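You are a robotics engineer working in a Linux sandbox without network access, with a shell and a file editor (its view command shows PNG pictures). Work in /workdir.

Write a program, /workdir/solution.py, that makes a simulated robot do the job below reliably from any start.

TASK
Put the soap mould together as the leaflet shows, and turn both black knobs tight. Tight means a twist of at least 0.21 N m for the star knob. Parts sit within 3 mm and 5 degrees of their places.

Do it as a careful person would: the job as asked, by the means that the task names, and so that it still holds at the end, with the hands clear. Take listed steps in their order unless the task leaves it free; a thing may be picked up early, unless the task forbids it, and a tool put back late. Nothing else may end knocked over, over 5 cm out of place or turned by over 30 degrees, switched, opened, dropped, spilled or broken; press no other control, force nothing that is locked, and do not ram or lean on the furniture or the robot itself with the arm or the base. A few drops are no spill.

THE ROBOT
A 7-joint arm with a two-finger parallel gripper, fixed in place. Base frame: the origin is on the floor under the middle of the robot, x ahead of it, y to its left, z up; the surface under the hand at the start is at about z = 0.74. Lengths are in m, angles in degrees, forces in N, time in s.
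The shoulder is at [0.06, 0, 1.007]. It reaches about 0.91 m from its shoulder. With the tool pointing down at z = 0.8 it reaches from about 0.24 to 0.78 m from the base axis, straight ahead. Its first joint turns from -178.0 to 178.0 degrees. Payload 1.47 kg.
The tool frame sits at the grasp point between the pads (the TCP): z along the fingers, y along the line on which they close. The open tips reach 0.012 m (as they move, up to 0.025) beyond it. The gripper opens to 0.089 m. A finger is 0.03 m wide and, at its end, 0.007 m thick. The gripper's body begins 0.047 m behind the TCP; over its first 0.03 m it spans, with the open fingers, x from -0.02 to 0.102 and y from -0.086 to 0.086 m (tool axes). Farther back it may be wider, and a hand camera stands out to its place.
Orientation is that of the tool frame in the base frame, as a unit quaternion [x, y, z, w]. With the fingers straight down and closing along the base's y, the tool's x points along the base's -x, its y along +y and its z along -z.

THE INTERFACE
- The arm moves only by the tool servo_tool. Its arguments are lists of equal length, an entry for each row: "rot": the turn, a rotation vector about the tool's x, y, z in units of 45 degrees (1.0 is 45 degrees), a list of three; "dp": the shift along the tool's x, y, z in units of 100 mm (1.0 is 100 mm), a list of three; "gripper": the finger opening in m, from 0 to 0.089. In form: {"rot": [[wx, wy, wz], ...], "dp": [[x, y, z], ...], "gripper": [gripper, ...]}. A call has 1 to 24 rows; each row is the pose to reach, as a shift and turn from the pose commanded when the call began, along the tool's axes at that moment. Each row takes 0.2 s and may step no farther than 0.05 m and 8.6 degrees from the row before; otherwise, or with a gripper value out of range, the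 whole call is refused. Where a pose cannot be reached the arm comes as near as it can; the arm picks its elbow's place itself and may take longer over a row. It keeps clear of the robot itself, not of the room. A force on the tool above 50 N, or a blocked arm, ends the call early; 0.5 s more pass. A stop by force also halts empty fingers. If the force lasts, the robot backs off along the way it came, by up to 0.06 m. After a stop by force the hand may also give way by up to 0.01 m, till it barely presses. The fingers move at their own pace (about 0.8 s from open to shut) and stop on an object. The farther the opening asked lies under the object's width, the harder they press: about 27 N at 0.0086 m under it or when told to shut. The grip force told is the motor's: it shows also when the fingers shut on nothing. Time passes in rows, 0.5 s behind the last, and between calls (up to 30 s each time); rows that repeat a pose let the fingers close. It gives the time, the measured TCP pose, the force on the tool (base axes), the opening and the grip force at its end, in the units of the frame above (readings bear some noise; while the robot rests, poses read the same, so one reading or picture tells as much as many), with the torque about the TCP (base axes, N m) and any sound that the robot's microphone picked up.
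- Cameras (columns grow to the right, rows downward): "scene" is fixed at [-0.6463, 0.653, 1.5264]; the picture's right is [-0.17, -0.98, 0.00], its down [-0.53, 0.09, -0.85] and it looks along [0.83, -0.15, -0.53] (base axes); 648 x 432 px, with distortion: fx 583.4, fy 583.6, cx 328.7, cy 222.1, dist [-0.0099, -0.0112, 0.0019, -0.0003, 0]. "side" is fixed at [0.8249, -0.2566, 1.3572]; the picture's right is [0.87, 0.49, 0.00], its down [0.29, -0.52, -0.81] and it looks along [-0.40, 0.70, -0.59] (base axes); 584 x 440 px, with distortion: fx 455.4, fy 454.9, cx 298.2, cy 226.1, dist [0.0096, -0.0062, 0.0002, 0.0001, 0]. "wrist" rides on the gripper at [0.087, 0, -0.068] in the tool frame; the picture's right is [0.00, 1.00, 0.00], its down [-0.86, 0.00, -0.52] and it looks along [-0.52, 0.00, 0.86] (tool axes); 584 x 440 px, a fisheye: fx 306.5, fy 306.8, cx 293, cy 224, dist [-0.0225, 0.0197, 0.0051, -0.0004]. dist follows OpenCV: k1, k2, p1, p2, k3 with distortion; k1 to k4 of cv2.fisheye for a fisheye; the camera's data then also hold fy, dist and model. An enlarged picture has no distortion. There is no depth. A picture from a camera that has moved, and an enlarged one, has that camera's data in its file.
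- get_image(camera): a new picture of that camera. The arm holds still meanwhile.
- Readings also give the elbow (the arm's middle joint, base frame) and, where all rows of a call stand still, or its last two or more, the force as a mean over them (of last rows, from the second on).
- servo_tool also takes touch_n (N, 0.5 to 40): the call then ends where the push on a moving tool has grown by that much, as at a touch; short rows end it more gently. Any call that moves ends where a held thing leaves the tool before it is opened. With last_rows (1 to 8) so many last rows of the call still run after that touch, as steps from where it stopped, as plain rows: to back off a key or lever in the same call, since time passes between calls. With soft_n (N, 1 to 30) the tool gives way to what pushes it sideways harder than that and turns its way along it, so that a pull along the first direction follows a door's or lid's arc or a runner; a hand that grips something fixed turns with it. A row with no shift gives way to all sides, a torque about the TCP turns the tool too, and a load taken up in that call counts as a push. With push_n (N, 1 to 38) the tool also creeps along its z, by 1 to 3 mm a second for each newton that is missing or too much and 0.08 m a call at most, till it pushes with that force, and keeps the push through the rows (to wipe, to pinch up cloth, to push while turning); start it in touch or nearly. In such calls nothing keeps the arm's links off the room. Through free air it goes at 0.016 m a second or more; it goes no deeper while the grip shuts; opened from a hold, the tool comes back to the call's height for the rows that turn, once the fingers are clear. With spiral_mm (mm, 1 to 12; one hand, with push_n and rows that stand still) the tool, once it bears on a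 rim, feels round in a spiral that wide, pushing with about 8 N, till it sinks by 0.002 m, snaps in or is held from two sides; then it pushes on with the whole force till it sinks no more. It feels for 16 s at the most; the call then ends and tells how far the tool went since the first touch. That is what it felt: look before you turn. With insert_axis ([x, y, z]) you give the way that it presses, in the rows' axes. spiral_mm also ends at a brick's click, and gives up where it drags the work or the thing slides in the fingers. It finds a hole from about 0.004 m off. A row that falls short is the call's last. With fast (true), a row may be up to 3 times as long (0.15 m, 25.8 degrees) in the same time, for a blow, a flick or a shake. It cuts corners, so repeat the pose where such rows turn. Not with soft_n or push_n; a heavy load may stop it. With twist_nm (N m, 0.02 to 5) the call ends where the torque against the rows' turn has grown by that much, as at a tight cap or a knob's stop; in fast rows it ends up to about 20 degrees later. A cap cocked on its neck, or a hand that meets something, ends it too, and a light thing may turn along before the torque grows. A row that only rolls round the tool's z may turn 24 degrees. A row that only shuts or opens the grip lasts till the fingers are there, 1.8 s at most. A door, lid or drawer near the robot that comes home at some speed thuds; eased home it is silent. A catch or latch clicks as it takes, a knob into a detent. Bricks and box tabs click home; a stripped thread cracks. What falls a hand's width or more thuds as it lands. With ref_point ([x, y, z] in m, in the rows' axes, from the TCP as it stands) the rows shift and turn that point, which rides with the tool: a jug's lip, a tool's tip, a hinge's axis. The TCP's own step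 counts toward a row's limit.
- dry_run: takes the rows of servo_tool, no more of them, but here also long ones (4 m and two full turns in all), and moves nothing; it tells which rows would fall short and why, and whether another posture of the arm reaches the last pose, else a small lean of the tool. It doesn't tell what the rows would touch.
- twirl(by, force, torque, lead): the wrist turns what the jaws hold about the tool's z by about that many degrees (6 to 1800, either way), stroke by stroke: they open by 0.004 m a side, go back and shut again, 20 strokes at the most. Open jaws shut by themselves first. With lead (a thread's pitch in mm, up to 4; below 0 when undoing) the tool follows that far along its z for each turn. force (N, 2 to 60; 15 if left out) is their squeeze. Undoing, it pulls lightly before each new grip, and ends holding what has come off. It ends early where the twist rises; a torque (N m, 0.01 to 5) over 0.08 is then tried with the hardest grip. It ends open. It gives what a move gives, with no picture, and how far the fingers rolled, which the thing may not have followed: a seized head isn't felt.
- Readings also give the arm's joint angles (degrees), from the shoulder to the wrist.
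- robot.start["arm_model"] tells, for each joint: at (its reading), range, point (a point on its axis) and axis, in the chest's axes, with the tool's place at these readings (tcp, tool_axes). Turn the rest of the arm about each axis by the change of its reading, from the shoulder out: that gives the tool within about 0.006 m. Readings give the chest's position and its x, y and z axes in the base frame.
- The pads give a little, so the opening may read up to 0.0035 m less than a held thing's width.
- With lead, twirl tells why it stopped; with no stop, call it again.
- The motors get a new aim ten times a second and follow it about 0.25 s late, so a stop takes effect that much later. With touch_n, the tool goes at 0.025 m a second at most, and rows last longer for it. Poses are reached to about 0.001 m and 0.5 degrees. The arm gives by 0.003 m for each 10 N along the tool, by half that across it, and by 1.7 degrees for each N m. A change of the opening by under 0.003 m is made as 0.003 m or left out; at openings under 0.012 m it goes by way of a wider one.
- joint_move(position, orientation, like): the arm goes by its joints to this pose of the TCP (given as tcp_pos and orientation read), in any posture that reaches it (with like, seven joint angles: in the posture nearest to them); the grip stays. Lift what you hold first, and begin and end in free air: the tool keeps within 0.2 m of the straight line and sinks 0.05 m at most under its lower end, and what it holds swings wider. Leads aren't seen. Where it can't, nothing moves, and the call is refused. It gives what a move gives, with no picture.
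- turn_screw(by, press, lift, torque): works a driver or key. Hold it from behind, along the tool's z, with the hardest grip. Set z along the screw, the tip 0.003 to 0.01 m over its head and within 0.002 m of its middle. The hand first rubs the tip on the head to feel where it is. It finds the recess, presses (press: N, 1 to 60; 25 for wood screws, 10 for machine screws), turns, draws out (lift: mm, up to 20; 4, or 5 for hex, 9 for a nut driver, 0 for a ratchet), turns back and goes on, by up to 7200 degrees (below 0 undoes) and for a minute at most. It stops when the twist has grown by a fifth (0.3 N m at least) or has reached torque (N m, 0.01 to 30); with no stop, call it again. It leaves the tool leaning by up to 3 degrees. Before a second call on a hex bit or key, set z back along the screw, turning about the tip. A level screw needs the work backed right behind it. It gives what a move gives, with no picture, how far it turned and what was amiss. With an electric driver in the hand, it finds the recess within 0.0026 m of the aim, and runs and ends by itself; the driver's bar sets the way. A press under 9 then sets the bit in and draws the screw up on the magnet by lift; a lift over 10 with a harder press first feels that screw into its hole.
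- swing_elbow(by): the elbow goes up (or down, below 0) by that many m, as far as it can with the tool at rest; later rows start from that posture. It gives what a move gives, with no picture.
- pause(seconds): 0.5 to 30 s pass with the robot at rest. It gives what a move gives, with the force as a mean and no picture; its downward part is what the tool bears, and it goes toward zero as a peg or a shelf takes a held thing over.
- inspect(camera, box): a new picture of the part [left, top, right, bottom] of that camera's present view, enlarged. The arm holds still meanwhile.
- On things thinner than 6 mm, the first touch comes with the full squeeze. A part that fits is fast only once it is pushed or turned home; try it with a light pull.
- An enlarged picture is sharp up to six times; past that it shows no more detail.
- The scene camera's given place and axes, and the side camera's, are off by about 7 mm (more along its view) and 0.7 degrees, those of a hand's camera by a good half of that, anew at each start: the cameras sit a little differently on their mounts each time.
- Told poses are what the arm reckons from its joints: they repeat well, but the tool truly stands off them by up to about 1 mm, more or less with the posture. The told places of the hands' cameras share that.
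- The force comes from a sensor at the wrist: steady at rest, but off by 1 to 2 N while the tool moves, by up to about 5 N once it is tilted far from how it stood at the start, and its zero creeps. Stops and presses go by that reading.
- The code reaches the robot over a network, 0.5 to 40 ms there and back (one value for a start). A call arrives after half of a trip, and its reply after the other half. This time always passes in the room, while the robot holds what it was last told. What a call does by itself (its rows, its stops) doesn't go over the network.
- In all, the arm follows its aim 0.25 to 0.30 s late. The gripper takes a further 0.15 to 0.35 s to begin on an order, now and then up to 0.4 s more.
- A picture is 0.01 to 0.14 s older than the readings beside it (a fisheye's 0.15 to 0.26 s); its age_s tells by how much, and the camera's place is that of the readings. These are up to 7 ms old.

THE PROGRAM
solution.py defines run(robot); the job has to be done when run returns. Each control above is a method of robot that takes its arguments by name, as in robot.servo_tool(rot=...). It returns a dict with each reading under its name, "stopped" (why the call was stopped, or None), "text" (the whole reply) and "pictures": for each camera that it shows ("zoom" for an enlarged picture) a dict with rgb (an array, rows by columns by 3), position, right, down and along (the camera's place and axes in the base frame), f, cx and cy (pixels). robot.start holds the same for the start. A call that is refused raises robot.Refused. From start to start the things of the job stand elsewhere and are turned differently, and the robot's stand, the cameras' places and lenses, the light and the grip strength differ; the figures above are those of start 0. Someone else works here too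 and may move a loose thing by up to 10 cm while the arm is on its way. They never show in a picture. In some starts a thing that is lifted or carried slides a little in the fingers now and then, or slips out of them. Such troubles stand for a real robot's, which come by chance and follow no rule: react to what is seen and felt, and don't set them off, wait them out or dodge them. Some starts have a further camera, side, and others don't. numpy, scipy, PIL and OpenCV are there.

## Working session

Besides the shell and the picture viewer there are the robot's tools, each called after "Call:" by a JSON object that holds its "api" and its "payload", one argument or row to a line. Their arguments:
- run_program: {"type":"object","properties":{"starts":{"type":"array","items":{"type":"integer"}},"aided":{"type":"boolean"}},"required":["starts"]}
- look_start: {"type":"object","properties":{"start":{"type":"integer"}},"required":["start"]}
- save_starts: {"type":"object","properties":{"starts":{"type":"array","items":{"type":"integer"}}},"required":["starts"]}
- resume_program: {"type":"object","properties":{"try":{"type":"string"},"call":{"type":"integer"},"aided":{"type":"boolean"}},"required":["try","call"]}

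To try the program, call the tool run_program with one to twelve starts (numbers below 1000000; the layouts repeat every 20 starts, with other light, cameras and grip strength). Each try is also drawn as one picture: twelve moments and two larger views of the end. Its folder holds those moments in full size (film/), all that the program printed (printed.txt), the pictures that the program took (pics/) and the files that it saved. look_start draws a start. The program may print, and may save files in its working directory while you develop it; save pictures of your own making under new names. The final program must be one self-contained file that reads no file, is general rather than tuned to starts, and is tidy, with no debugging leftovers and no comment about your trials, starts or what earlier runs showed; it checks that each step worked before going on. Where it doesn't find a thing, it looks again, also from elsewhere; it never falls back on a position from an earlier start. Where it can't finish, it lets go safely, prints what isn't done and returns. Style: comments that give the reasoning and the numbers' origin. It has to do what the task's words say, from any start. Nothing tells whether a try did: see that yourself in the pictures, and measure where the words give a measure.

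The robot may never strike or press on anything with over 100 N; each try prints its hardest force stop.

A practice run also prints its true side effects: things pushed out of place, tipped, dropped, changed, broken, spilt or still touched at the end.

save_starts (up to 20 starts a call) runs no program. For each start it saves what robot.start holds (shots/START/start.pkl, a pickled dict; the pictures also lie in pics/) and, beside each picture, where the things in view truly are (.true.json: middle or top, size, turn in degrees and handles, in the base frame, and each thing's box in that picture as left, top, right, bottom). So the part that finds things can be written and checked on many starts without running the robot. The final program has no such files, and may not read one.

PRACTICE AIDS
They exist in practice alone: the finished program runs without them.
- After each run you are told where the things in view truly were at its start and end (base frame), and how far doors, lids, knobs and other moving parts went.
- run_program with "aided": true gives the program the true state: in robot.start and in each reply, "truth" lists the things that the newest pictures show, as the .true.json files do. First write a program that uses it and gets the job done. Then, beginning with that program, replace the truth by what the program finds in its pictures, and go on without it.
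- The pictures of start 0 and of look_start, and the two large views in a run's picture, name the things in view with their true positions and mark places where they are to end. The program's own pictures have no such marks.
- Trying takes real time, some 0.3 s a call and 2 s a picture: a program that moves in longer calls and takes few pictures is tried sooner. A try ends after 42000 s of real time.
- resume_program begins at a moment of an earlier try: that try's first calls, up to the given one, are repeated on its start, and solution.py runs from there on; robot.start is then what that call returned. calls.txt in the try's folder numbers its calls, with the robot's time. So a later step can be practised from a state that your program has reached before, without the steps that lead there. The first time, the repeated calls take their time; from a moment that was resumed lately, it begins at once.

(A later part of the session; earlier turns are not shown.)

Call:
{"api": "run_program", "payload": {
  "starts": [50,51,52,53,54,55,56,57,58,59]
}}

```text
start 50: the program ran to its end; ended at 773 s after 261 calls; force stops 0; side effects: none; picture: runs/029_start50/film.png
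truly, at the start (base frame, m): soap mould plate middle [0.531, 0.077, 0.789], turned -5.0 degrees; mould side board middle [0.438, 0.405, 0.775], turned 3.0 degrees; mould end board middle [0.487, -0.147, 0.772], turned 19.0 degrees; mould divider middle [0.505, -0.2, 0.772], turned 19.0 degrees; mould side board middle [0.442, 0.335, 0.775], turned 3.0 degrees; mould end board middle [0.523, -0.253, 0.772], turned 19.0 degrees; mould divider middle [0.541, -0.306, 0.772], turned 19.0 degrees; wooden clamp bar middle [0.515, 0.233, 0.758], turned -16.0 degrees; star knob middle [0.375, -0.222, 0.754], turned -71.0 degrees; star knob middle [0.407, -0.317, 0.754], turned -71.0 degrees; first soap mould tray middle [0.442, 0.33, 0.749], turned -87.0 degrees; soap mould leaflet middle [0.782, 0.167, 0.873], turned -88.0 degrees
truly, at the end (base frame, m): soap mould plate middle [0.531, 0.077, 0.789], turned -5.0 degrees; mould side board middle [0.528, 0.033, 0.782], turned -5.0 degrees; mould end board middle [0.615, 0.071, 0.785], turned 85.0 degrees; mould divider middle [0.559, 0.075, 0.785], turned 85.0 degrees; mould side board middle [0.535, 0.123, 0.782], turned -5.0 degrees; mould end board middle [0.449, 0.085, 0.785], turned 85.0 degrees; mould divider middle [0.504, 0.08, 0.785], turned 85.0 degrees; wooden clamp bar middle [0.532, 0.077, 0.82], turned -5.0 degrees; star knob middle [0.419, 0.087, 0.836], turned -76.0 degrees; star knob middle [0.643, 0.068, 0.836], turned -57.0 degrees; soap mould leaflet middle [0.782, 0.167, 0.873], turned -88.0 degrees; first soap mould tray middle [0.442, 0.33, 0.749], turned -87.0 degrees; second soap mould tray middle [0.467, -0.244, 0.749], turned -71.0 degrees
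The mould is together and both knobs are tight.

start 51: the program ran to its end; ended at 839 s after 308 calls; force stops 0; side effects: none; picture: runs/029_start51/film.png
truly, at the start (base frame, m): soap mould plate middle [0.513, -0.015, 0.789], turned 140.0 degrees; mould side board middle [0.473, 0.39, 0.775], turned -14.0 degrees; mould end board middle [0.53, -0.231, 0.772], turned 3.0 degrees; mould divider middle [0.533, -0.287, 0.772], turned 3.0 degrees; mould side board middle [0.456, 0.323, 0.775], turned -14.0 degrees; mould end board middle [0.536, -0.343, 0.772], turned 3.0 degrees; mould divider middle [0.539, -0.399, 0.772], turned 3.0 degrees; wooden clamp bar middle [0.427, 0.207, 0.759], turned 157.0 degrees; star knob middle [0.402, -0.273, 0.754], turned -87.0 degrees; star knob middle [0.407, -0.373, 0.754], turned -87.0 degrees; first soap mould tray middle [0.455, 0.318, 0.749], turned -104.0 degrees
truly, at the end (base frame, m): soap mould plate middle [0.513, -0.016, 0.789], turned 140.0 degrees; mould side board middle [0.542, 0.018, 0.782], turned -40.0 degrees; mould end board middle [0.577, -0.069, 0.785], turned 50.0 degrees; mould divider middle [0.534, -0.034, 0.785], turned 50.0 degrees; mould side board middle [0.484, -0.05, 0.782], turned -40.0 degrees; mould end board middle [0.449, 0.037, 0.785], turned 50.0 degrees; mould divider middle [0.492, 0.002, 0.785], turned 50.0 degrees; wooden clamp bar middle [0.513, -0.016, 0.82], turned 140.0 degrees; star knob middle [0.427, 0.056, 0.836], turned -27.0 degrees; star knob middle [0.599, -0.087, 0.836], turned -34.0 degrees; first soap mould tray middle [0.455, 0.318, 0.749], turned -104.0 degrees; soap mould leaflet middle [0.824, 0.051, 0.873], turned -74.0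 degrees; second soap mould tray middle [0.485, -0.319, 0.749], turned -87.0 degrees
Trouble with the end board: it has slid too far for the finger to pass between post and side board.
The mould is together and both knobs are tight.

start 52: the program ran to its end; ended at 755 s after 263 calls; force stops 0; side effects: none; picture: runs/029_start52/film.png
truly, at the start (base frame, m): soap mould plate middle [0.458, 0.305, 0.789], turned -26.0 degrees; mould side board middle [0.215, 0.607, 0.775], turned 42.0 degrees; mould end board middle [0.637, 0.193, 0.772], turned 44.0 degrees; mould divider middle [0.676, 0.152, 0.772], turned 44.0 degrees; mould side board middle [0.262, 0.555, 0.775], turned 42.0 degrees; mould end board middle [0.715, 0.112, 0.772], turned 44.0 degrees; mould divider middle [0.753, 0.072, 0.772], turned 44.0 degrees; wooden clamp bar middle [0.358, 0.529, 0.758], turned -153.0 degrees; star knob middle [0.568, 0.078, 0.754], turned -46.0 degrees; star knob middle [0.637, 0.005, 0.754], turned -46.0 degrees; second soap mould tray middle [0.66, 0.097, 0.749], turned -46.0 degrees
truly, at the end (base frame, m): soap mould plate middle [0.458, 0.305, 0.789], turned -26.0 degrees; mould side board middle [0.479, 0.345, 0.782], turned -26.0 degrees; mould end board middle [0.534, 0.268, 0.785], turned 64.0 degrees; mould divider middle [0.484, 0.293, 0.785], turned 64.0 degrees; mould side board middle [0.439, 0.264, 0.782], turned -26.0 degrees; mould end board middle [0.385, 0.342, 0.785], turned 64.0 degrees; mould divider middle [0.434, 0.316, 0.785], turned 64.0 degrees; wooden clamp bar middle [0.458, 0.306, 0.82], turned 154.0 degrees; star knob middle [0.558, 0.255, 0.836], turned -15.0 degrees; star knob middle [0.358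, 0.354, 0.836], turned -13.0 degrees; first soap mould tray middle [0.265, 0.552, 0.749], turned -48.0 degrees; second soap mould tray middle [0.66, 0.097, 0.749], turned -46.0 degrees
The mould is together and both knobs are tight.

start 53: the program ran to its end; ended at 1152 s after 313 calls; force stops 0; side effects: none; picture: runs/029_start53/film.png
truly, at the start (base frame, m): soap mould plate middle [0.336, 0.401, 0.789], turned -124.0 degrees; mould side board middle [0.108, 0.633, 0.775], turned 41.0 degrees; mould end board middle [0.608, 0.241, 0.772], turned 36.0 degrees; mould divider middle [0.641, 0.195, 0.772], turned 36.0 degrees; mould side board middle [0.154, 0.58, 0.775], turned 41.0 degrees; mould end board middle [0.673, 0.15, 0.772], turned 36.0 degrees; mould divider middle [0.706, 0.104, 0.772], turned 36.0 degrees; wooden clamp bar middle [0.069, 0.656, 0.759], turned 40.0 degrees; star knob middle [0.523, 0.137, 0.754], turned -54.0 degrees; star knob middle [0.581, 0.055, 0.754], turned -54.0 degrees; second soap mould tray middle [0.617, 0.142, 0.749], turned -54.0 degrees
truly, at the end (base frame, m): soap mould plate middle [0.336, 0.401, 0.789], turned -124.0 degrees; mould side board middle [0.299, 0.426, 0.782], turned 56.0 degrees; mould end board middle [0.289, 0.332, 0.785], turned -34.0 degrees; mould divider middle [0.32, 0.378, 0.785], turned -34.0 degrees; mould side board middle [0.373, 0.375, 0.782], turned 56.0 degrees; mould end board middle [0.383, 0.469, 0.785], turned -34.0 degrees; mould divider middle [0.352, 0.423, 0.785], turned -34.0 degrees; wooden clamp bar middle [0.335, 0.401, 0.82], turned 56.0 degrees; star knob middle [0.273, 0.308, 0.836], turned -50.0 degrees; star knob middle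 [0.399, 0.494, 0.836], turned -53.0 degrees; soap mould leaflet middle [0.537, 0.672, 0.873], turned -45.0 degrees; first soap mould tray middle [0.157, 0.576, 0.749], turned -49.0 degrees
Trouble with the knob: it is no longer where it was.
Trouble with the knob: it did not come tight.
The mould is together and both knobs are tight.

start 54: the program ran to its end; ended at 744 s after 260 calls; force stops 0; side effects: none; picture: runs/029_start54/film.png
truly, at the start (base frame, m): soap mould plate middle [0.372, 0.318, 0.789], turned 58.0 degrees; mould side board middle [0.146, 0.62, 0.775], turned 41.0 degrees; mould end board middle [0.641, 0.204, 0.772], turned 42.0 degrees; mould divider middle [0.678, 0.162, 0.772], turned 42.0 degrees; mould side board middle [0.193, 0.568, 0.775], turned 41.0 degrees; mould end board middle [0.716, 0.12, 0.772], turned 42.0 degrees; mould divider middle [0.753, 0.078, 0.772], turned 42.0 degrees; wooden clamp bar middle [0.196, 0.449, 0.759], turned -156.0 degrees; star knob middle [0.567, 0.092, 0.754], turned -48.0 degrees; star knob middle [0.634, 0.017, 0.754], turned -48.0 degrees; first soap mould tray middle [0.196, 0.564, 0.749], turned -49.0 degrees
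truly, at the end (base frame, m): soap mould plate middle [0.372, 0.318, 0.789], turned 58.0 degrees; mould side board middle [0.41, 0.294, 0.782], turned 58.0 degrees; mould end board middle [0.328, 0.247, 0.785], turned -32.0 degrees; mould divider middle [0.387, 0.341, 0.785], turned -32.0 degrees; mould side board middle [0.334, 0.342, 0.782], turned 58.0 degrees; mould end board middle [0.416, 0.388, 0.785], turned -32.0 degrees; mould divider middle [0.358, 0.295, 0.785], turned -32.0 degrees; wooden clamp bar middle [0.372, 0.318, 0.82], turned -122.0 degrees; star knob middle [0.431, 0.413, 0.836], turned 5.0 degrees; star knob middle [0.312, 0.223, 0.836], turned 16.0 degrees; soap mould leaflet middle [0.664, 0.568, 0.873], turned -27.0 degrees; first soap mould tray middle [0.196, 0.564, 0.749], turned -49.0 degrees; second soap mould tray middle [0.66, 0.107, 0.749], turned -48.0 degrees
The mould is together and both knobs are tight.

start 55: the program ran to its end; ended at 1004 s after 384 calls; force stops 0; side effects: none; picture: runs/029_start55/film.png
truly, at the start (base frame, m): soap mould plate middle [0.392, 0.405, 0.789], turned 18.0 degrees; mould side board middle [0.132, 0.733, 0.775], turned 44.0 degrees; mould end board middle [0.599, 0.257, 0.772], turned 57.0 degrees; mould divider middle [0.646, 0.226, 0.772], turned 57.0 degrees; mould side board middle [0.181, 0.683, 0.775], turned 44.0 degrees; mould end board middle [0.693, 0.196, 0.772], turned 57.0 degrees; mould divider middle [0.74, 0.165, 0.772], turned 57.0 degrees; wooden clamp bar middle [0.104, 0.659, 0.757], turned 43.0 degrees; star knob middle [0.558, 0.129, 0.754], turned -33.0 degrees; star knob middle [0.642, 0.074, 0.754], turned -33.0 degrees; second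 soap mould tray middle [0.644, 0.169, 0.749], turned -33.0 degrees
truly, at the end (base frame, m): soap mould plate middle [0.392, 0.406, 0.789], turned 19.0 degrees; mould side board middle [0.407, 0.363, 0.782], turned 19.0 degrees; mould end board middle [0.471, 0.432, 0.785], turned 109.0 degrees; mould divider middle [0.366, 0.396, 0.785], turned 109.0 degrees; mould side board middle [0.378, 0.448, 0.782], turned 19.0 degrees; mould end board middle [0.314, 0.378, 0.785], turned 109.0 degrees; mould divider middle [0.419, 0.414, 0.785], turned 109.0 degrees; wooden clamp bar middle [0.392, 0.405, 0.82], turned -161.0 degrees; star knob middle [0.498, 0.442, 0.836], turned -32.0 degrees; star knob middle [0.286, 0.369, 0.836], turned -19.0 degrees; soap mould leaflet middle [0.7, 0.579, 0.873], turned -54.0 degrees; second soap mould tray middle [0.644, 0.169, 0.749], turned -33.0 degrees; first soap mould tray middle [0.184, 0.679, 0.749], turned -46.0 degrees
truly, parts that move: gift box lid turns from 0 (shut) to 115 (open) degrees: 110 at the start, 110 to 110 on the way, 110 at the end
Trouble with the divider: it would not go in.
Trouble with the clamp bar: the hand met something beside it.
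The mould is together and both knobs are tight.

start 56: the program ran to its end; ended at 751 s after 258 calls; force stops 0; side effects: none; picture: runs/029_start56/film.png
truly, at the start (base frame, m): soap mould plate middle [0.491, 0.103, 0.789], turned 98.0 degrees; mould side board middle [0.495, 0.503, 0.775], turned -2.0 degrees; mould end board middle [0.497, -0.098, 0.772], turned 10.0 degrees; mould divider middle [0.507, -0.154, 0.772], turned 10.0 degrees; mould side board middle [0.493, 0.433, 0.775], turned -2.0 degrees; mould end board middle [0.516, -0.209, 0.772], turned 10.0 degrees; mould divider middle [0.526, -0.264, 0.772], turned 10.0 degrees; wooden clamp bar middle [0.527, 0.315, 0.759], turned 2.0 degrees; star knob middle [0.375, -0.155, 0.754], turned -80.0 degrees; star knob middle [0.392, -0.254, 0.754], turned -80.0 degrees; second soap mould tray middle [0.462, -0.191, 0.749], turned -80.0 degrees
truly, at the end (base frame, m): soap mould plate middle [0.491, 0.103, 0.789], turned 98.0 degrees; mould side board middle [0.447, 0.096, 0.782], turned 98.0 degrees; mould end board middle [0.481, 0.185, 0.785], turned 8.0 degrees; mould divider middle [0.488, 0.13, 0.785], turned 8.0 degrees; mould side board middle [0.536, 0.109, 0.782], turned 98.0 degrees; mould end board middle [0.503, 0.02, 0.785], turned 8.0 degrees; mould divider middle [0.496, 0.075, 0.785], turned 8.0 degrees; wooden clamp bar middle [0.491, 0.103, 0.82], turned 98.0 degrees; star knob middle [0.506, -0.008, 0.836], turned -72.0 degrees; star knob middle [0.476, 0.214, 0.836], turned -10.0 degrees; first soap mould tray middle [0.493, 0.428, 0.749], turned -92.0 degrees; soap mould leaflet middle [0.828, 0.097, 0.873], turned -97.0 degrees
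The mould is together and both knobs are tight.

start 57: the program ran to its end; ended at 767 s after 262 calls; force stops 0; side effects: none; picture: runs/029_start57/film.png
truly, at the start (base frame, m): soap mould plate middle [0.387, -0.056, 0.789], turned -89.0 degrees; mould side board middle [0.409, 0.336, 0.775], turned 4.0 degrees; mould end board middle [0.486, -0.312, 0.772], turned -4.0 degrees; mould divider middle [0.482, -0.368, 0.772], turned -4.0 degrees; mould side board middle [0.413, 0.266, 0.775], turned 4.0 degrees; mould end board middle [0.479, -0.424, 0.772], turned -4.0 degrees; mould divider middle [0.475, -0.479, 0.772], turned -4.0 degrees; wooden clamp bar middle [0.421, 0.173, 0.759], turned 30.0 degrees; star knob middle [0.354, -0.338, 0.754], turned -94.0 degrees; star knob middle [0.348, -0.438, 0.754], turned -94.0 degrees; second soap mould tray middle [0.431, -0.393, 0.749], turned -94.0 degrees; soap mould leaflet middle [0.748, -0.053, 0.873], turned -91.0 degrees
truly, at the end (base frame, m): soap mould plate middle [0.387, -0.056, 0.789], turned -89.0 degrees; mould side board middle [0.432, -0.055, 0.782], turned -89.0 degrees; mould end board middle [0.387, 0.028, 0.785], turned 1.0 degrees; mould divider middle [0.388, -0.083, 0.785], turned 1.0 degrees; mould side board middle [0.342, -0.056, 0.782], turned -89.0 degrees; mould end board middle [0.388, -0.138, 0.785], turned 1.0 degrees; mould divider middle [0.387, -0.027, 0.785], turned 1.0 degrees; wooden clamp bar middle [0.388, -0.055, 0.82], turned -89.0 degrees; star knob middle [0.386, 0.056, 0.836], turned -22.0 degrees; star knob middle [0.388, -0.168, 0.836], turned -80.0 degrees; first soap mould tray middle [0.413, 0.261, 0.749], turned -86.0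 degrees; soap mould leaflet middle [0.748, -0.053, 0.873], turned -91.0 degrees; second soap mould tray middle [0.431, -0.393, 0.749], turned -94.0 degrees
The mould is together and both knobs are tight.

start 58: the program ran to its end; ended at 753 s after 262 calls; force stops 0; side effects: none; picture: runs/029_start58/film.png
truly, at the start (base frame, m): soap mould plate middle [0.421, 0.462, 0.789], turned -101.0 degrees; mould side board middle [0.111, 0.753, 0.775], turned 55.0 degrees; mould end board middle [0.615, 0.354, 0.772], turned 36.0 degrees; mould divider middle [0.648, 0.309, 0.772], turned 36.0 degrees; mould side board middle [0.168, 0.713, 0.775], turned 55.0 degrees; mould end board middle [0.681, 0.264, 0.772], turned 36.0 degrees; mould divider middle [0.715, 0.219, 0.772], turned 36.0 degrees; wooden clamp bar middle [0.285, 0.691, 0.759], turned 42.0 degrees; star knob middle [0.531, 0.249, 0.754], turned -54.0 degrees; star knob middle [0.59, 0.169, 0.754], turned -54.0 degrees; second soap mould tray middle [0.625, 0.256, 0.749], turned -54.0 degrees
truly, at the end (base frame, m): soap mould plate middle [0.421, 0.462, 0.789], turned -102.0 degrees; mould side board middle [0.377, 0.471, 0.782], turned 78.0 degrees; mould end board middle [0.405, 0.381, 0.785], turned -11.0 degrees; mould divider middle [0.427, 0.489, 0.785], turned -12.0 degrees; mould side board middle [0.465, 0.453, 0.782], turned 78.0 degrees; mould end board middle [0.438, 0.543, 0.785], turned -12.0 degrees; mould divider middle [0.416, 0.435, 0.785], turned -12.0 degrees; wooden clamp bar middle [0.421, 0.462, 0.82], turned 78.0 degrees; star knob middle [0.443, 0.571, 0.836], turned -24.0 degrees; star knob middle [0.398, 0.352, 0.836], turned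 -94.0 degrees; second soap mould tray middle [0.625, 0.256, 0.749], turned -54.0 degrees; soap mould leaflet middle [0.694, 0.664, 0.873], turned -46.0 degrees; first soap mould tray middle [0.172, 0.71, 0.749], turned -35.0 degrees
truly, parts that move: gift box lid turns from 0 (shut) to 115 (open) degrees: 110 at the start, 110 to 110 on the way, 110 at the end
The mould is together and both knobs are tight.

start 59: the program ran to its end; ended at 800 s after 276 calls; force stops 0; side effects: none; picture: runs/029_start59/film.png
truly, at the start (base frame, m): soap mould plate middle [0.49, 0.052, 0.789], turned 3.0 degrees; mould side board middle [0.453, 0.382, 0.775], turned 12.0 degrees; mould end board middle [0.537, -0.158, 0.772], turned 6.0 degrees; mould divider middle [0.543, -0.214, 0.772], turned 6.0 degrees; mould side board middle [0.467, 0.314, 0.775], turned 12.0 degrees; mould end board middle [0.549, -0.27, 0.772], turned 6.0 degrees; mould divider middle [0.554, -0.326, 0.772], turned 6.0 degrees; wooden clamp bar middle [0.467, 0.237, 0.757], turned -4.0 degrees; star knob middle [0.411, -0.207, 0.754], turned -84.0 degrees; star knob middle [0.422, -0.306, 0.754], turned -84.0 degrees; second soap mould tray middle [0.496, -0.248, 0.749], turned -84.0 degrees
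truly, at the end (base frame, m): soap mould plate middle [0.49, 0.052, 0.789], turned 3.0 degrees; mould side board middle [0.493, 0.007, 0.782], turned 3.0 degrees; mould end board middle [0.408, 0.048, 0.785], turned 93.0 degrees; mould divider middle [0.518, 0.054, 0.785], turned 93.0 degrees; mould side board middle [0.488, 0.097, 0.782], turned 3.0 degrees; mould end board middle [0.574, 0.057, 0.785], turned 93.0 degrees; mould divider middle [0.463, 0.051, 0.785], turned 93.0 degrees; wooden clamp bar middle [0.49, 0.052, 0.82], turned 3.0 degrees; star knob middle [0.378, 0.046, 0.836], turned -65.0 degrees; star knob middle [0.602, 0.058, 0.836], turned -44.0 degrees; first soap mould tray middle [0.468, 0.309, 0.749], turned -78.0 degrees; soap mould leaflet middle [0.794, 0.118, 0.873], turned -86.0 degrees; second soap mould tray middle [0.496, -0.248, 0.749], turned -84.0 degrees
Trouble with the knob: it is no longer where it was.
The mould is together and both knobs are tight.
```

```bash
cd /workdir && md5sum solution.py bak/solution_v6_final.py && wc -l solution.py && cat dev/endcheck.py | head -60 && ls runs | tail -12 && cat runs/029_start53/printed.txt
```

```text
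149552100fe1276a7968b6f1beb6ecc6  solution.py
149552100fe1276a7968b6f1beb6ecc6  bak/solution_v6_final.py
1560 solution.py
# rows: start, then x y yaw (mm, deg) of plate, side, end, div, side, end, div, bar, then x y of two knobs
import sys, numpy as np
for line in sys.stdin:
    v = [float(x) for x in line.split()]; P = np.array(v[1:25]).reshape(8, 3); K = np.array(v[25:]).reshape(2, 2)
    a = np.radians(P[0, 2]); R = np.array([[np.cos(a), -np.sin(a)], [np.sin(a), np.cos(a)]])
    loc = (np.vstack([P[1:, :2], K]) - P[0, :2]) @ R
    nom = np.array([(0, 45), (83.3, 0), (27.7, 0)] * 2 + [(0, 0), (112, 0), (112, 0)])
    err = np.linalg.norm(np.abs(loc) - nom, axis=1)
    ang = (P[1:, 2] - P[0, 2] - [0, 90, 90, 0, 90, 90, 0] + 90) % 180 - 90
    print(int(v[0]), 'worst %.1f mm, %.0f deg' % (err.max(), np.abs(ang).max()), 'twins opposite:', all(loc[i] @ loc[j] < 0 for i, j in ((0, 3), (1, 4), (2, 5), (7, 8))))
028_start36
028_start37
029_start50
029_start51
029_start52
029_start53
029_start54
029_start55
029_start56
029_start57
029_start58
029_start59
Trouble with the knob: it is no longer where it was.
Trouble with the knob: it did not come tight.
The mould is together and both knobs are tight.
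```

```bash
cd /workdir && sed -n 1,420p solution.py
```

```text
"""Put the soap mould together and screw both knobs tight.

The leaflet's order: two side boards into the plate's grooves, two end boards into their outer
slots, two dividers into their inner slots, the bar over both studs, and a knob on each stud.

Things are found by fitting their known edges to pictures from the hand's camera. The grooves leave
under 1 mm of play, so a held part and the mould are measured in one and the same picture just
before they meet, and the last of the way goes by touch. Each step is checked by feel and by sight,
and is begun again if its part was moved, slipped or did not go home.
"""

from collections import Counter
from contextlib import suppress

import cv2
import numpy as np
from scipy.optimize import least_squares
from scipy.spatial import Delaunay
from scipy.spatial.distance import cdist
from scipy.spatial.transform import Rotation

MM = 0.001
UP = np.array([0.0, 0.0, 1.0])


# ---------------------------------------------------------------- poses (4 x 4 matrices)

def pose(position=(0, 0, 0), rotation=np.eye(3)):
    out = np.eye(4)
    out[:3, :3], out[:3, 3] = rotation, position
    return out


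def turn(axis, degrees):
    return pose(rotation=Rotation.from_euler(axis, degrees, degrees=True).as_matrix())


def shift(x=0.0, y=0.0, z=0.0):
    return pose((x, y, z))


def inverse(a):
    return pose(-a[:3, :3].T @ a[:3, 3], a[:3, :3].T)


def apply(a, points):
    return np.asarray(points) @ a[:3, :3].T + a[:3, 3]


def from_vector(v):
    return pose(v[:3], Rotation.from_rotvec(v[3:]).as_matrix())


def to_vector(a):
    return np.r_[a[:3, 3], Rotation.from_matrix(a[:3, :3]).as_rotvec()]


def gap(a, b):
    """Distance (m) and angle (degrees) between two poses."""
    v = to_vector(inverse(a) @ b)
    return np.linalg.norm(v[:3]), np.degrees(np.linalg.norm(v[3:]))


def near(a, b, distance, angle):
    return bool(np.all(np.less(gap(a, b), (distance, angle))))


def wrap(degrees, period=360.0):
    return (degrees + period / 2) % period - period / 2


def heading(a):
    """Compass direction of a pose's x axis."""
    return np.degrees(np.arctan2(a[1, 0], a[0, 0]))


def tilt(a):
    return np.degrees(np.arccos(np.clip(a[2, 2], -1, 1)))


def unit(v):
    return v / (np.linalg.norm(v, axis=-1, keepdims=True) + 1e-12)


# ---------------------------------------------------------------- shapes

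EDGE_FLOOR = 2.0    # grey levels per pixel: just over what the cameras' grain gives
EDGE_STEP = 3 * MM  # spacing of the points along a shape's edges


class Shape:
    """Edge points to fit (each with the normals of its two faces) and boxes that block the view."""

    def __init__(self):
        self.rows = np.zeros((0, 4, 3))
        self.boxes = np.zeros((0, 2, 3))
        self.rods = []

    def add_edge(self, a, b, normal_a, normal_b, step=EDGE_STEP):
        a, b = np.array(a, float), np.array(b, float)
        length = np.linalg.norm(b - a)
        # Short edges alone fix a long part lengthwise, so they get denser points.
        count = max(1, int(length / step), min(6, int(length / MM)))
        rows = [[a + (b - a) * (k + 1) / (count + 1), unit(b - a), normal_a, normal_b] for k in range(count)]
        self.rows = np.concatenate([self.rows, rows])

    def add_rim(self, corners, normal, wall=(0, 0, 0)):
        """The closed rim of a face, or of a hole or groove in it."""
        for a, b in zip(corners, np.roll(corners, -1, 0)):
            self.add_edge(a, b, normal, wall)

    def add_prism(self, corners, depth, creases=True):
        """A polygon, counter-clockwise about `depth`, swept along `depth`."""
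        corners, depth = np.array(corners, float), np.array(depth, float)
        following = np.roll(corners, -1, 0)
        walls = unit(np.cross(following - corners, depth))
        for a, b, wall, last_wall in zip(corners, following, walls, np.roll(walls, 1, 0)):
            self.add_edge(a, b, wall, -unit(depth))
            self.add_edge(a + depth, b + depth, wall, unit(depth))
            if creases and np.cross(last_wall, wall) @ depth > 0:
                self.add_edge(a, a + depth, wall, last_wall)

    def add_box(self, low, high):
        self.boxes = np.concatenate([self.boxes, [[np.minimum(low, high), np.maximum(low, high)]]])

    def add_rod(self, x, radius, bottom, top):
        self.rods.append((x, radius, bottom, top))
        self.add_box((x - 0.75 * radius, -0.7 * radius, bottom), (x + 0.75 * radius, 0.7 * radius, top))

    def add_shape(self, other, place):
        """Take in another shape, which may be turned by right angles only."""
        rows = other.rows @ place[:3, :3].T
        rows[:, 0] += place[:3, 3]
        self.rows = np.concatenate([self.rows, rows])
        for low, high in apply(place, other.boxes):
            self.add_box(low, high)

    def edges_seen_from(self, eye):
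        """Points and tangents of the edges that face the eye, with the rods' outlines."""
        view = unit(eye - self.rows[:, 0])
        facing = np.einsum("nkj,nj->nk", self.rows[:, 2:], view).max(axis=1) > 0.03
        points, tangents = [self.rows[facing, 0]], [self.rows[facing, 1]]
        for x, radius, bottom, top in self.rods:
            away = (eye - (x, 0, 0)) * (1, 1, 0)
            lean = radius / np.linalg.norm(away)
            if lean < 0.5:
                heights = np.arange(bottom + MM, top, EDGE_STEP / 2)[:, None] * UP
                for side in (-1, 1):
                    outward = lean * unit(away) + side * np.sqrt(1 - lean**2) * np.cross(UP, unit(away))
                    points.append(heights + (x, 0, 0) + radius * outward)
                    tangents.append(np.tile(UP, (len(heights), 1)))
        return np.vstack(points), np.vstack(tangents)

    def hides(self, place, points, eye, margin):
        """Which points the shape, grown by `margin`, hides from the eye (slab test)."""
        back = inverse(place)
        eye = apply(back, eye)
        rays = (apply(back, points) - eye + 1e-12)[:, None]
        low, high = (self.boxes[:, 0] - margin - eye) / rays, (self.boxes[:, 1] + margin - eye) / rays
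        enter, leave = np.minimum(low, high).max(axis=2), np.maximum(low, high).min(axis=2)
        return np.any((enter < leave) & (enter < 1) & (leave > 0), axis=1)

    def touches(self, place, points, margin):
        low, high = self.boxes[:, 0] - margin, self.boxes[:, 1] + margin
        points = apply(inverse(place), points)
        points = points[np.all((points > low.min(axis=0)) & (points < high.max(axis=0)), axis=1), None]
        return bool(np.all((points > low) & (points < high), axis=2).any())

    def corners(self):
        low, high = self.boxes[:, 0].min(axis=0), self.boxes[:, 1].max(axis=0)
        return np.array([[x, y, z] for x in (low[0], high[0]) for y in (low[1], high[1])
                         for z in (low[2], high[2])])


def rectangle(length, width, z, y=0.0):
    return np.array([[i * length / 2, y + j * width / 2, z] for i, j in ((-1, -1), (1, -1), (1, 1), (-1, 1))])


def circle(radius, z, x=0.0, count=20):
    angles = np.arange(count) * 2 * np.pi / count
    radius = radius / np.cos(np.pi / count)
    return np.column_stack([x + radius * np.cos(angles), radius * np.sin(angles), np.full(count, z)])


# The kit's sizes, measured on close-up pictures of its parts.
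TABLE = 0.74
TRAY_FLOOR = 5 * MM               # over the table
PLATE_TOP = 17.5 * MM             # over the table; the plate's own origin lies in its top face
GROOVE_Y, GROOVE_DEPTH = 45 * MM, 6 * MM
STUD_X, SHOULDER, STUD_TOP = 112 * MM, 55.3 * MM, 82 * MM
END_X, DIVIDER_X = 83.3 * MM, 27.7 * MM
THREAD = 7.7 * MM                 # how far over the bar a knob sits before it is turned
SLOT_DEPTH, CHAMFER = 28.3 * MM, 2 * MM
BOSS_WIDTH, BOSS_HEIGHT = 18 * MM, 6 * MM


def plate_shape():
    shape = Shape()
    shape.add_rim(rectangle(0.25, 0.15, 0), UP)
    shape.add_box((-0.125, -0.075, -PLATE_TOP), (0.125, 0.075, 0))
    for side in (-1, 1):
        shape.add_rim(rectangle(202.2 * MM, 11.9 * MM, 0, side * GROOVE_Y), UP)
        shape.add_rod(side * STUD_X, 7.9 * MM, 0, SHOULDER)
        shape.add_rod(side * STUD_X, 4 * MM, SHOULDER, STUD_TOP - MM)
        shape.add_rim(circle(7.9 * MM, SHOULDER, side * STUD_X), UP)
        shape.add_rim(circle(2.95 * MM, STUD_TOP, side * STUD_X, 12), UP)
    return shape


def board_shape(size, slots, opens):
    """A board along x with chamfered slots (middle, width) that open upward (1) or downward (-1)."""
    x, y, z = np.array(size) / 2
    corners, walls = [(-x, -z), (x, -z), (x, z)], [x]
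    for middle, width in sorted(slots + [(-m, w) for m, w in slots], reverse=True):
        a, b = middle + width / 2, middle - width / 2
        corners += [(a + CHAMFER, z), (a, z - CHAMFER), (a, z - SLOT_DEPTH),
                    (b, z - SLOT_DEPTH), (b, z - CHAMFER), (b - CHAMFER, z)]
        walls += [a, b]
    shape = Shape()
    shape.add_prism([(opens * u, y, opens * w) for u, w in corners + [(-x, z)]], (0, -2 * y, 0))
    shape.add_box((-x, -y, -opens * z), (x, y, opens * (z - SLOT_DEPTH)))
    for a, b in zip(walls[::2], walls[1::2] + [-x]):
        shape.add_box((a, -y, -opens * z), (b, y, opens * (z - CHAMFER)))
        shape.add_box((a - CHAMFER, -y, -opens * z), (b + CHAMFER, y, opens * z))
    return shape


def bar_shape(size):
    shape = Shape()
    shape.add_prism(rectangle(size[0], size[1], -size[2] / 2), size[2] * UP)
    shape.add_box(-size / 2, size / 2)
    for side in (-1, 1):
        for face in (-1, 1):
            shape.add_rim(circle(4.75 * MM, face * size[2] / 2, side * STUD_X), face * UP)
    return shape


def knob_shape(size):
    """A head on a round boss. Two of its six lobes lie on the x axis, so that the pads each meet two along y."""
    angles = np.radians(np.arange(0, 360, 6.0))
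    rays = np.column_stack([np.cos(angles), np.sin(angles), 0 * angles])
    lobes = 1.2 * MM * np.cos(6 * angles)[:, None]
    top, neck = size[2] / 2, BOSS_HEIGHT - size[2] / 2
    # So short a normal faces the eye only within 40 degrees: these edges serve for a knob on its side.
    side = (0, 0.04, 0)
    shape = Shape()
    shape.add_rim(rays * (14.35 * MM + lobes) + top * UP, UP, side)
    shape.add_rim(circle(4.3 * MM, top, count=40), UP)
    shape.add_rim(rays * (14.8 * MM + lobes) + neck * UP, -UP, side)
    shape.add_rim(circle(8.7 * MM, -top, count=40), -UP, side)
    shape.add_rim(circle(4.3 * MM, 1.3 * MM - top), -UP)
    for x, low, high in ((16.4 * MM, neck, top), (BOSS_WIDTH / 2, -top, neck)):
        for way in (-1, 1):
            shape.add_edge((way * x, 0, low), (way * x, 0, high), side, side)
    shape.add_box((-14 * MM, -8 * MM, neck), (14 * MM, 8 * MM, top - MM))
    shape.add_box((-8 * MM, -14 * MM, neck), (8 * MM, 14 * MM, top - MM))
    shape.add_box((-8 * MM, -8 * MM, 1.3 * MM - top), (8 * MM, 8 * MM, neck))
    return shape


def tip_reach(opening):
    """How far the fingertips stand out past the TCP: they swing on 55 mm links, from 12 to 25 mm."""
    return np.sqrt(0.055**2 - (opening / 2 - 0.009) ** 2) - 0.03


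def hand_shape(opening, whole=False):
    """Fingertips (7 mm thick), fingers (14 mm), links and body, or also camera and wrist, in the tool frame."""
    shape, tip, pad = Shape(), tip_reach(opening), opening / 2
    for side in (-1, 1):
        shape.add_box((-0.015, side * pad, tip), (0.015, side * (pad + 0.007), tip - 0.008))
        shape.add_box((-0.015, side * pad, tip - 0.008), (0.015, side * (pad + 0.014), tip - 0.042))
        shape.add_box((-0.012, side * (pad + 0.002), tip - 0.042), (0.012, side * (pad + 0.052), -0.07))
    shape.add_box((-0.02, -0.055, -0.047), (0.02, 0.055, -0.15))
    if whole:
        shape.add_box((0.02, -0.025, -0.047), (0.105, 0.025, -0.15))
        shape.add_box((-0.045, -0.055, -0.08), (0.045, 0.055, -0.3))
    return shape


# ---------------------------------------------------------------- colours and kinds of thing

def ramp(value, none, full):
    return np.clip((value - none) / (full - none), 0, 1)


# Each test takes log(red / green), log(blue / green) and the brightness, all relative to the
# table's grey in the same picture, which takes out exposure and colour cast.
def is_white(red, blue, light):
    return ramp(np.hypot(red, blue), 0.28, 0.14) * ramp(light, 0.62, 0.85)


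def is_dark(red, blue, light):
    return ramp(np.hypot(red, blue) * light, 0.16, 0.1) * ramp(light, 0.85, 0.68)


def is_teal(red, blue, light):
    return ramp(red, -0.15, -0.3) * ramp(blue, 0.3, 0.2)


def is_yellow(red, blue, light):
    return ramp(red, -0.02, 0.05) * ramp(blue, -0.4, -0.6)


def is_wood(red, blue, light):
    return ramp(red, 0.02, 0.08) * ramp(blue, -0.1, -0.2) * ramp(blue, -1.2, -0.8)


def any_colour(red, blue, light):
    return np.ones_like(light)


class Kind:
    def __init__(self, name, size_mm, make_shape, colour, symmetry=180):
        self.name, self.colour, self.symmetry = name, colour, symmetry
        self.size = np.array(size_mm) * MM
        self.length, self.width, self.height = self.size
        self.shape = make_shape(self.size)

    def half_extent(self, place):
        return np.abs(place[:3, :3]) @ self.size / 2

    def resting(self, turned, level):
        """The thing, turned like that, with its underside at this height."""
        return pose((0, 0, level - (self.shape.rows[:, 0] @ turned[2, :3]).min()), turned[:3, :3])


CROSS_SLOTS = [(GROOVE_Y, 11.5 * MM)]
SIDE_SLOTS = [(END_X, 11.4 * MM), (DIVIDER_X, 6.1 * MM)]
PLATE = Kind("plate", (250, 150, 0), lambda size: plate_shape(), is_white)
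SIDE = Kind("side board", (200, 10.2, 60.6), lambda size: board_shape(size, SIDE_SLOTS, 1), is_white)
END = Kind("end board", (130, 10, 55), lambda size: board_shape(size, CROSS_SLOTS, -1), is_teal)
DIVIDER = Kind("divider", (130, 5, 55), lambda size: board_shape(size, CROSS_SLOTS, -1), is_yellow)
BAR = Kind("clamp bar", (250, 28, 14), bar_shape, is_wood)
KNOB = Kind("knob", (33, 32, 18), knob_shape, is_dark, symmetry=60)
BOARDS = (SIDE, END, DIVIDER)


class Step:
    """A part, its seat on the plate, and how far over that seat it first meets the mould."""

    def __init__(self, kind, x, y, bottom, yaw, entry):
        self.kind, self.entry = kind, entry
        self.seat = shift(x, y, bottom + kind.height / 2) @ turn("z", yaw)


BAR_TOP = SHOULDER + BAR.height
STEPS = ([Step(SIDE, 0, side * GROOVE_Y, -GROOVE_DEPTH, 0, GROOVE_DEPTH) for side in (-1, 1)]
         + [Step(END, side * END_X, 0, 0, 90, END.height) for side in (-1, 1)]
         + [Step(DIVIDER, side * DIVIDER_X, 0, 0, 90, DIVIDER.height) for side in (-1, 1)]
         + [Step(BAR, 0, 0, SHOULDER, 0, STUD_TOP - SHOULDER)]
         + [Step(KNOB, side * STUD_X, 0, BAR_TOP, 0, STUD_TOP - BAR_TOP) for side in (-1, 1)])


# ---------------------------------------------------------------- pictures

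class Picture:
    """A picture with its camera; `mount` corrects the camera's told pose."""

    def __init__(self, data, mount=np.eye(4)):
        axes = np.column_stack([data["right"], data["down"], data["along"]])
        self.told = pose(data["position"], Rotation.from_matrix(axes).as_matrix())
        self.camera = self.told @ mount
        self.rgb = np.ascontiguousarray(data["rgb"], dtype=np.uint8)
        self.size = np.array(self.rgb.shape[1::-1])
        self.focal = np.array([data["f"], data.get("fy", data["f"])], float)
        # The told centre counts from the picture's corner, OpenCV from the first pixel's middle.
        self.centre = np.array([data["cx"], data["cy"]]) - 0.5
        self.lens, self.dist = data.get("model"), data.get("dist")
        self.smooth = cv2.GaussianBlur(self.rgb.astype(np.float32), (0, 0), 0.8)
        self.hidden_by = []
        # The brighter third of any picture here is table, plate and paper: its grey.
        colours = self.smooth[::4, ::4].reshape(-1, 3)
        order = np.argsort(colours.min(axis=1))
        self.grey = np.median(colours[order[int(0.7 * len(order)):]], axis=0) + 1

    def project(self, points):
        x, y, z = np.moveaxis(apply(inverse(self.camera), points), -1, 0)
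        k = self.dist
        if self.lens == "fisheye":
            r = np.hypot(x, y) + 1e-12
            t = np.minimum(np.arctan2(r, z), 1.5)
            scale = t * (1 + k[0] * t**2 + k[1] * t**4 + k[2] * t**6 + k[3] * t**8) / r
            a, b = x * scale, y * scale
        else:
            z = np.maximum(z, 1e-3)
            a, b = x / z, y / z
            if k is not None:
                a, b = np.clip(a, -1.2, 1.2), np.clip(b, -1.2, 1.2)
                q = a * a + b * b
                scale = 1 + k[0] * q + k[1] * q**2 + k[4] * q**3
                a, b = (a * scale + 2 * k[2] * a * b + k[3] * (q + 2 * a * a),
                        b * scale + 2 * k[3] * a * b + k[2] * (q + 2 * b * b))
        return np.stack([a, b], -1) * self.focal + self.centre

    def inside(self, pixels, margin=2):
        return np.all((pixels >= margin) & (pixels <= self.size - 1 - margin), axis=-1)

    def shows(self, points, others=(), margin=1.5 * MM):
        """Which points lie in the picture with neither the hand nor `others` before them."""
        seen = self.inside(self.project(points), 4)
        for shape, place in list(others) + self.hidden_by:
            seen &= ~shape.hides(place, points, self.camera[:3, 3], margin)
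        return seen

    def likeness(self, colours, test):
        red, green, blue = np.moveaxis(colours / self.grey + 0.03, -1, 0)
        return test(np.log(red / green), np.log(blue / green), green)


def sample(image, pixels):
    """Bilinear values of an image at a grid (rows, columns, 2) of pixels."""
    pixels = np.clip(pixels, -1e4, 1e4).astype(np.float32)
    return cv2.remap(image, pixels, None, cv2.INTER_LINEAR, borderMode=cv2.BORDER_REPLICATE)


# ---------------------------------------------------------------- fitting a shape to its edges

class EdgeMatch:
    """The picture's edges within `reach` (m) across each visible edge point of a shape."""
```

```bash
cd /workdir && md5sum solution.py bak/solution_v6_final.py && ls runs/029_start53 runs/029_start53/film && grep -n "twirl" runs/029_start53/calls.txt | cut -c1-260
```

```text
149552100fe1276a7968b6f1beb6ecc6  solution.py
149552100fe1276a7968b6f1beb6ecc6  bak/solution_v6_final.py
runs/029_start53:
calls.txt
film
film.png
pics
printed.txt
solution.py

runs/029_start53/film:
00_0s.png
01_28s.png
02_62s.png
03_86s.png
04_112s.png
05_164s.png
06_209s.png
07_295s.png
08_418s.png
09_675s.png
10_1036s.png
11_1152s.png
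221:221 417.9 s twirl
222:222 483.3 s twirl
223:223 543.4 s twirl
224:224 605.5 s twirl
225:225 675.2 s twirl
226:226 740.9 s twirl
227:227 809.0 s twirl
243:243 860.8 s twirl
244:244 874.9 s twirl
305:305 1035.7 s twirl
306:306 1099.8 s twirl
307:307 1136.8 s twirl
308:308 1148.8 s twirl
```

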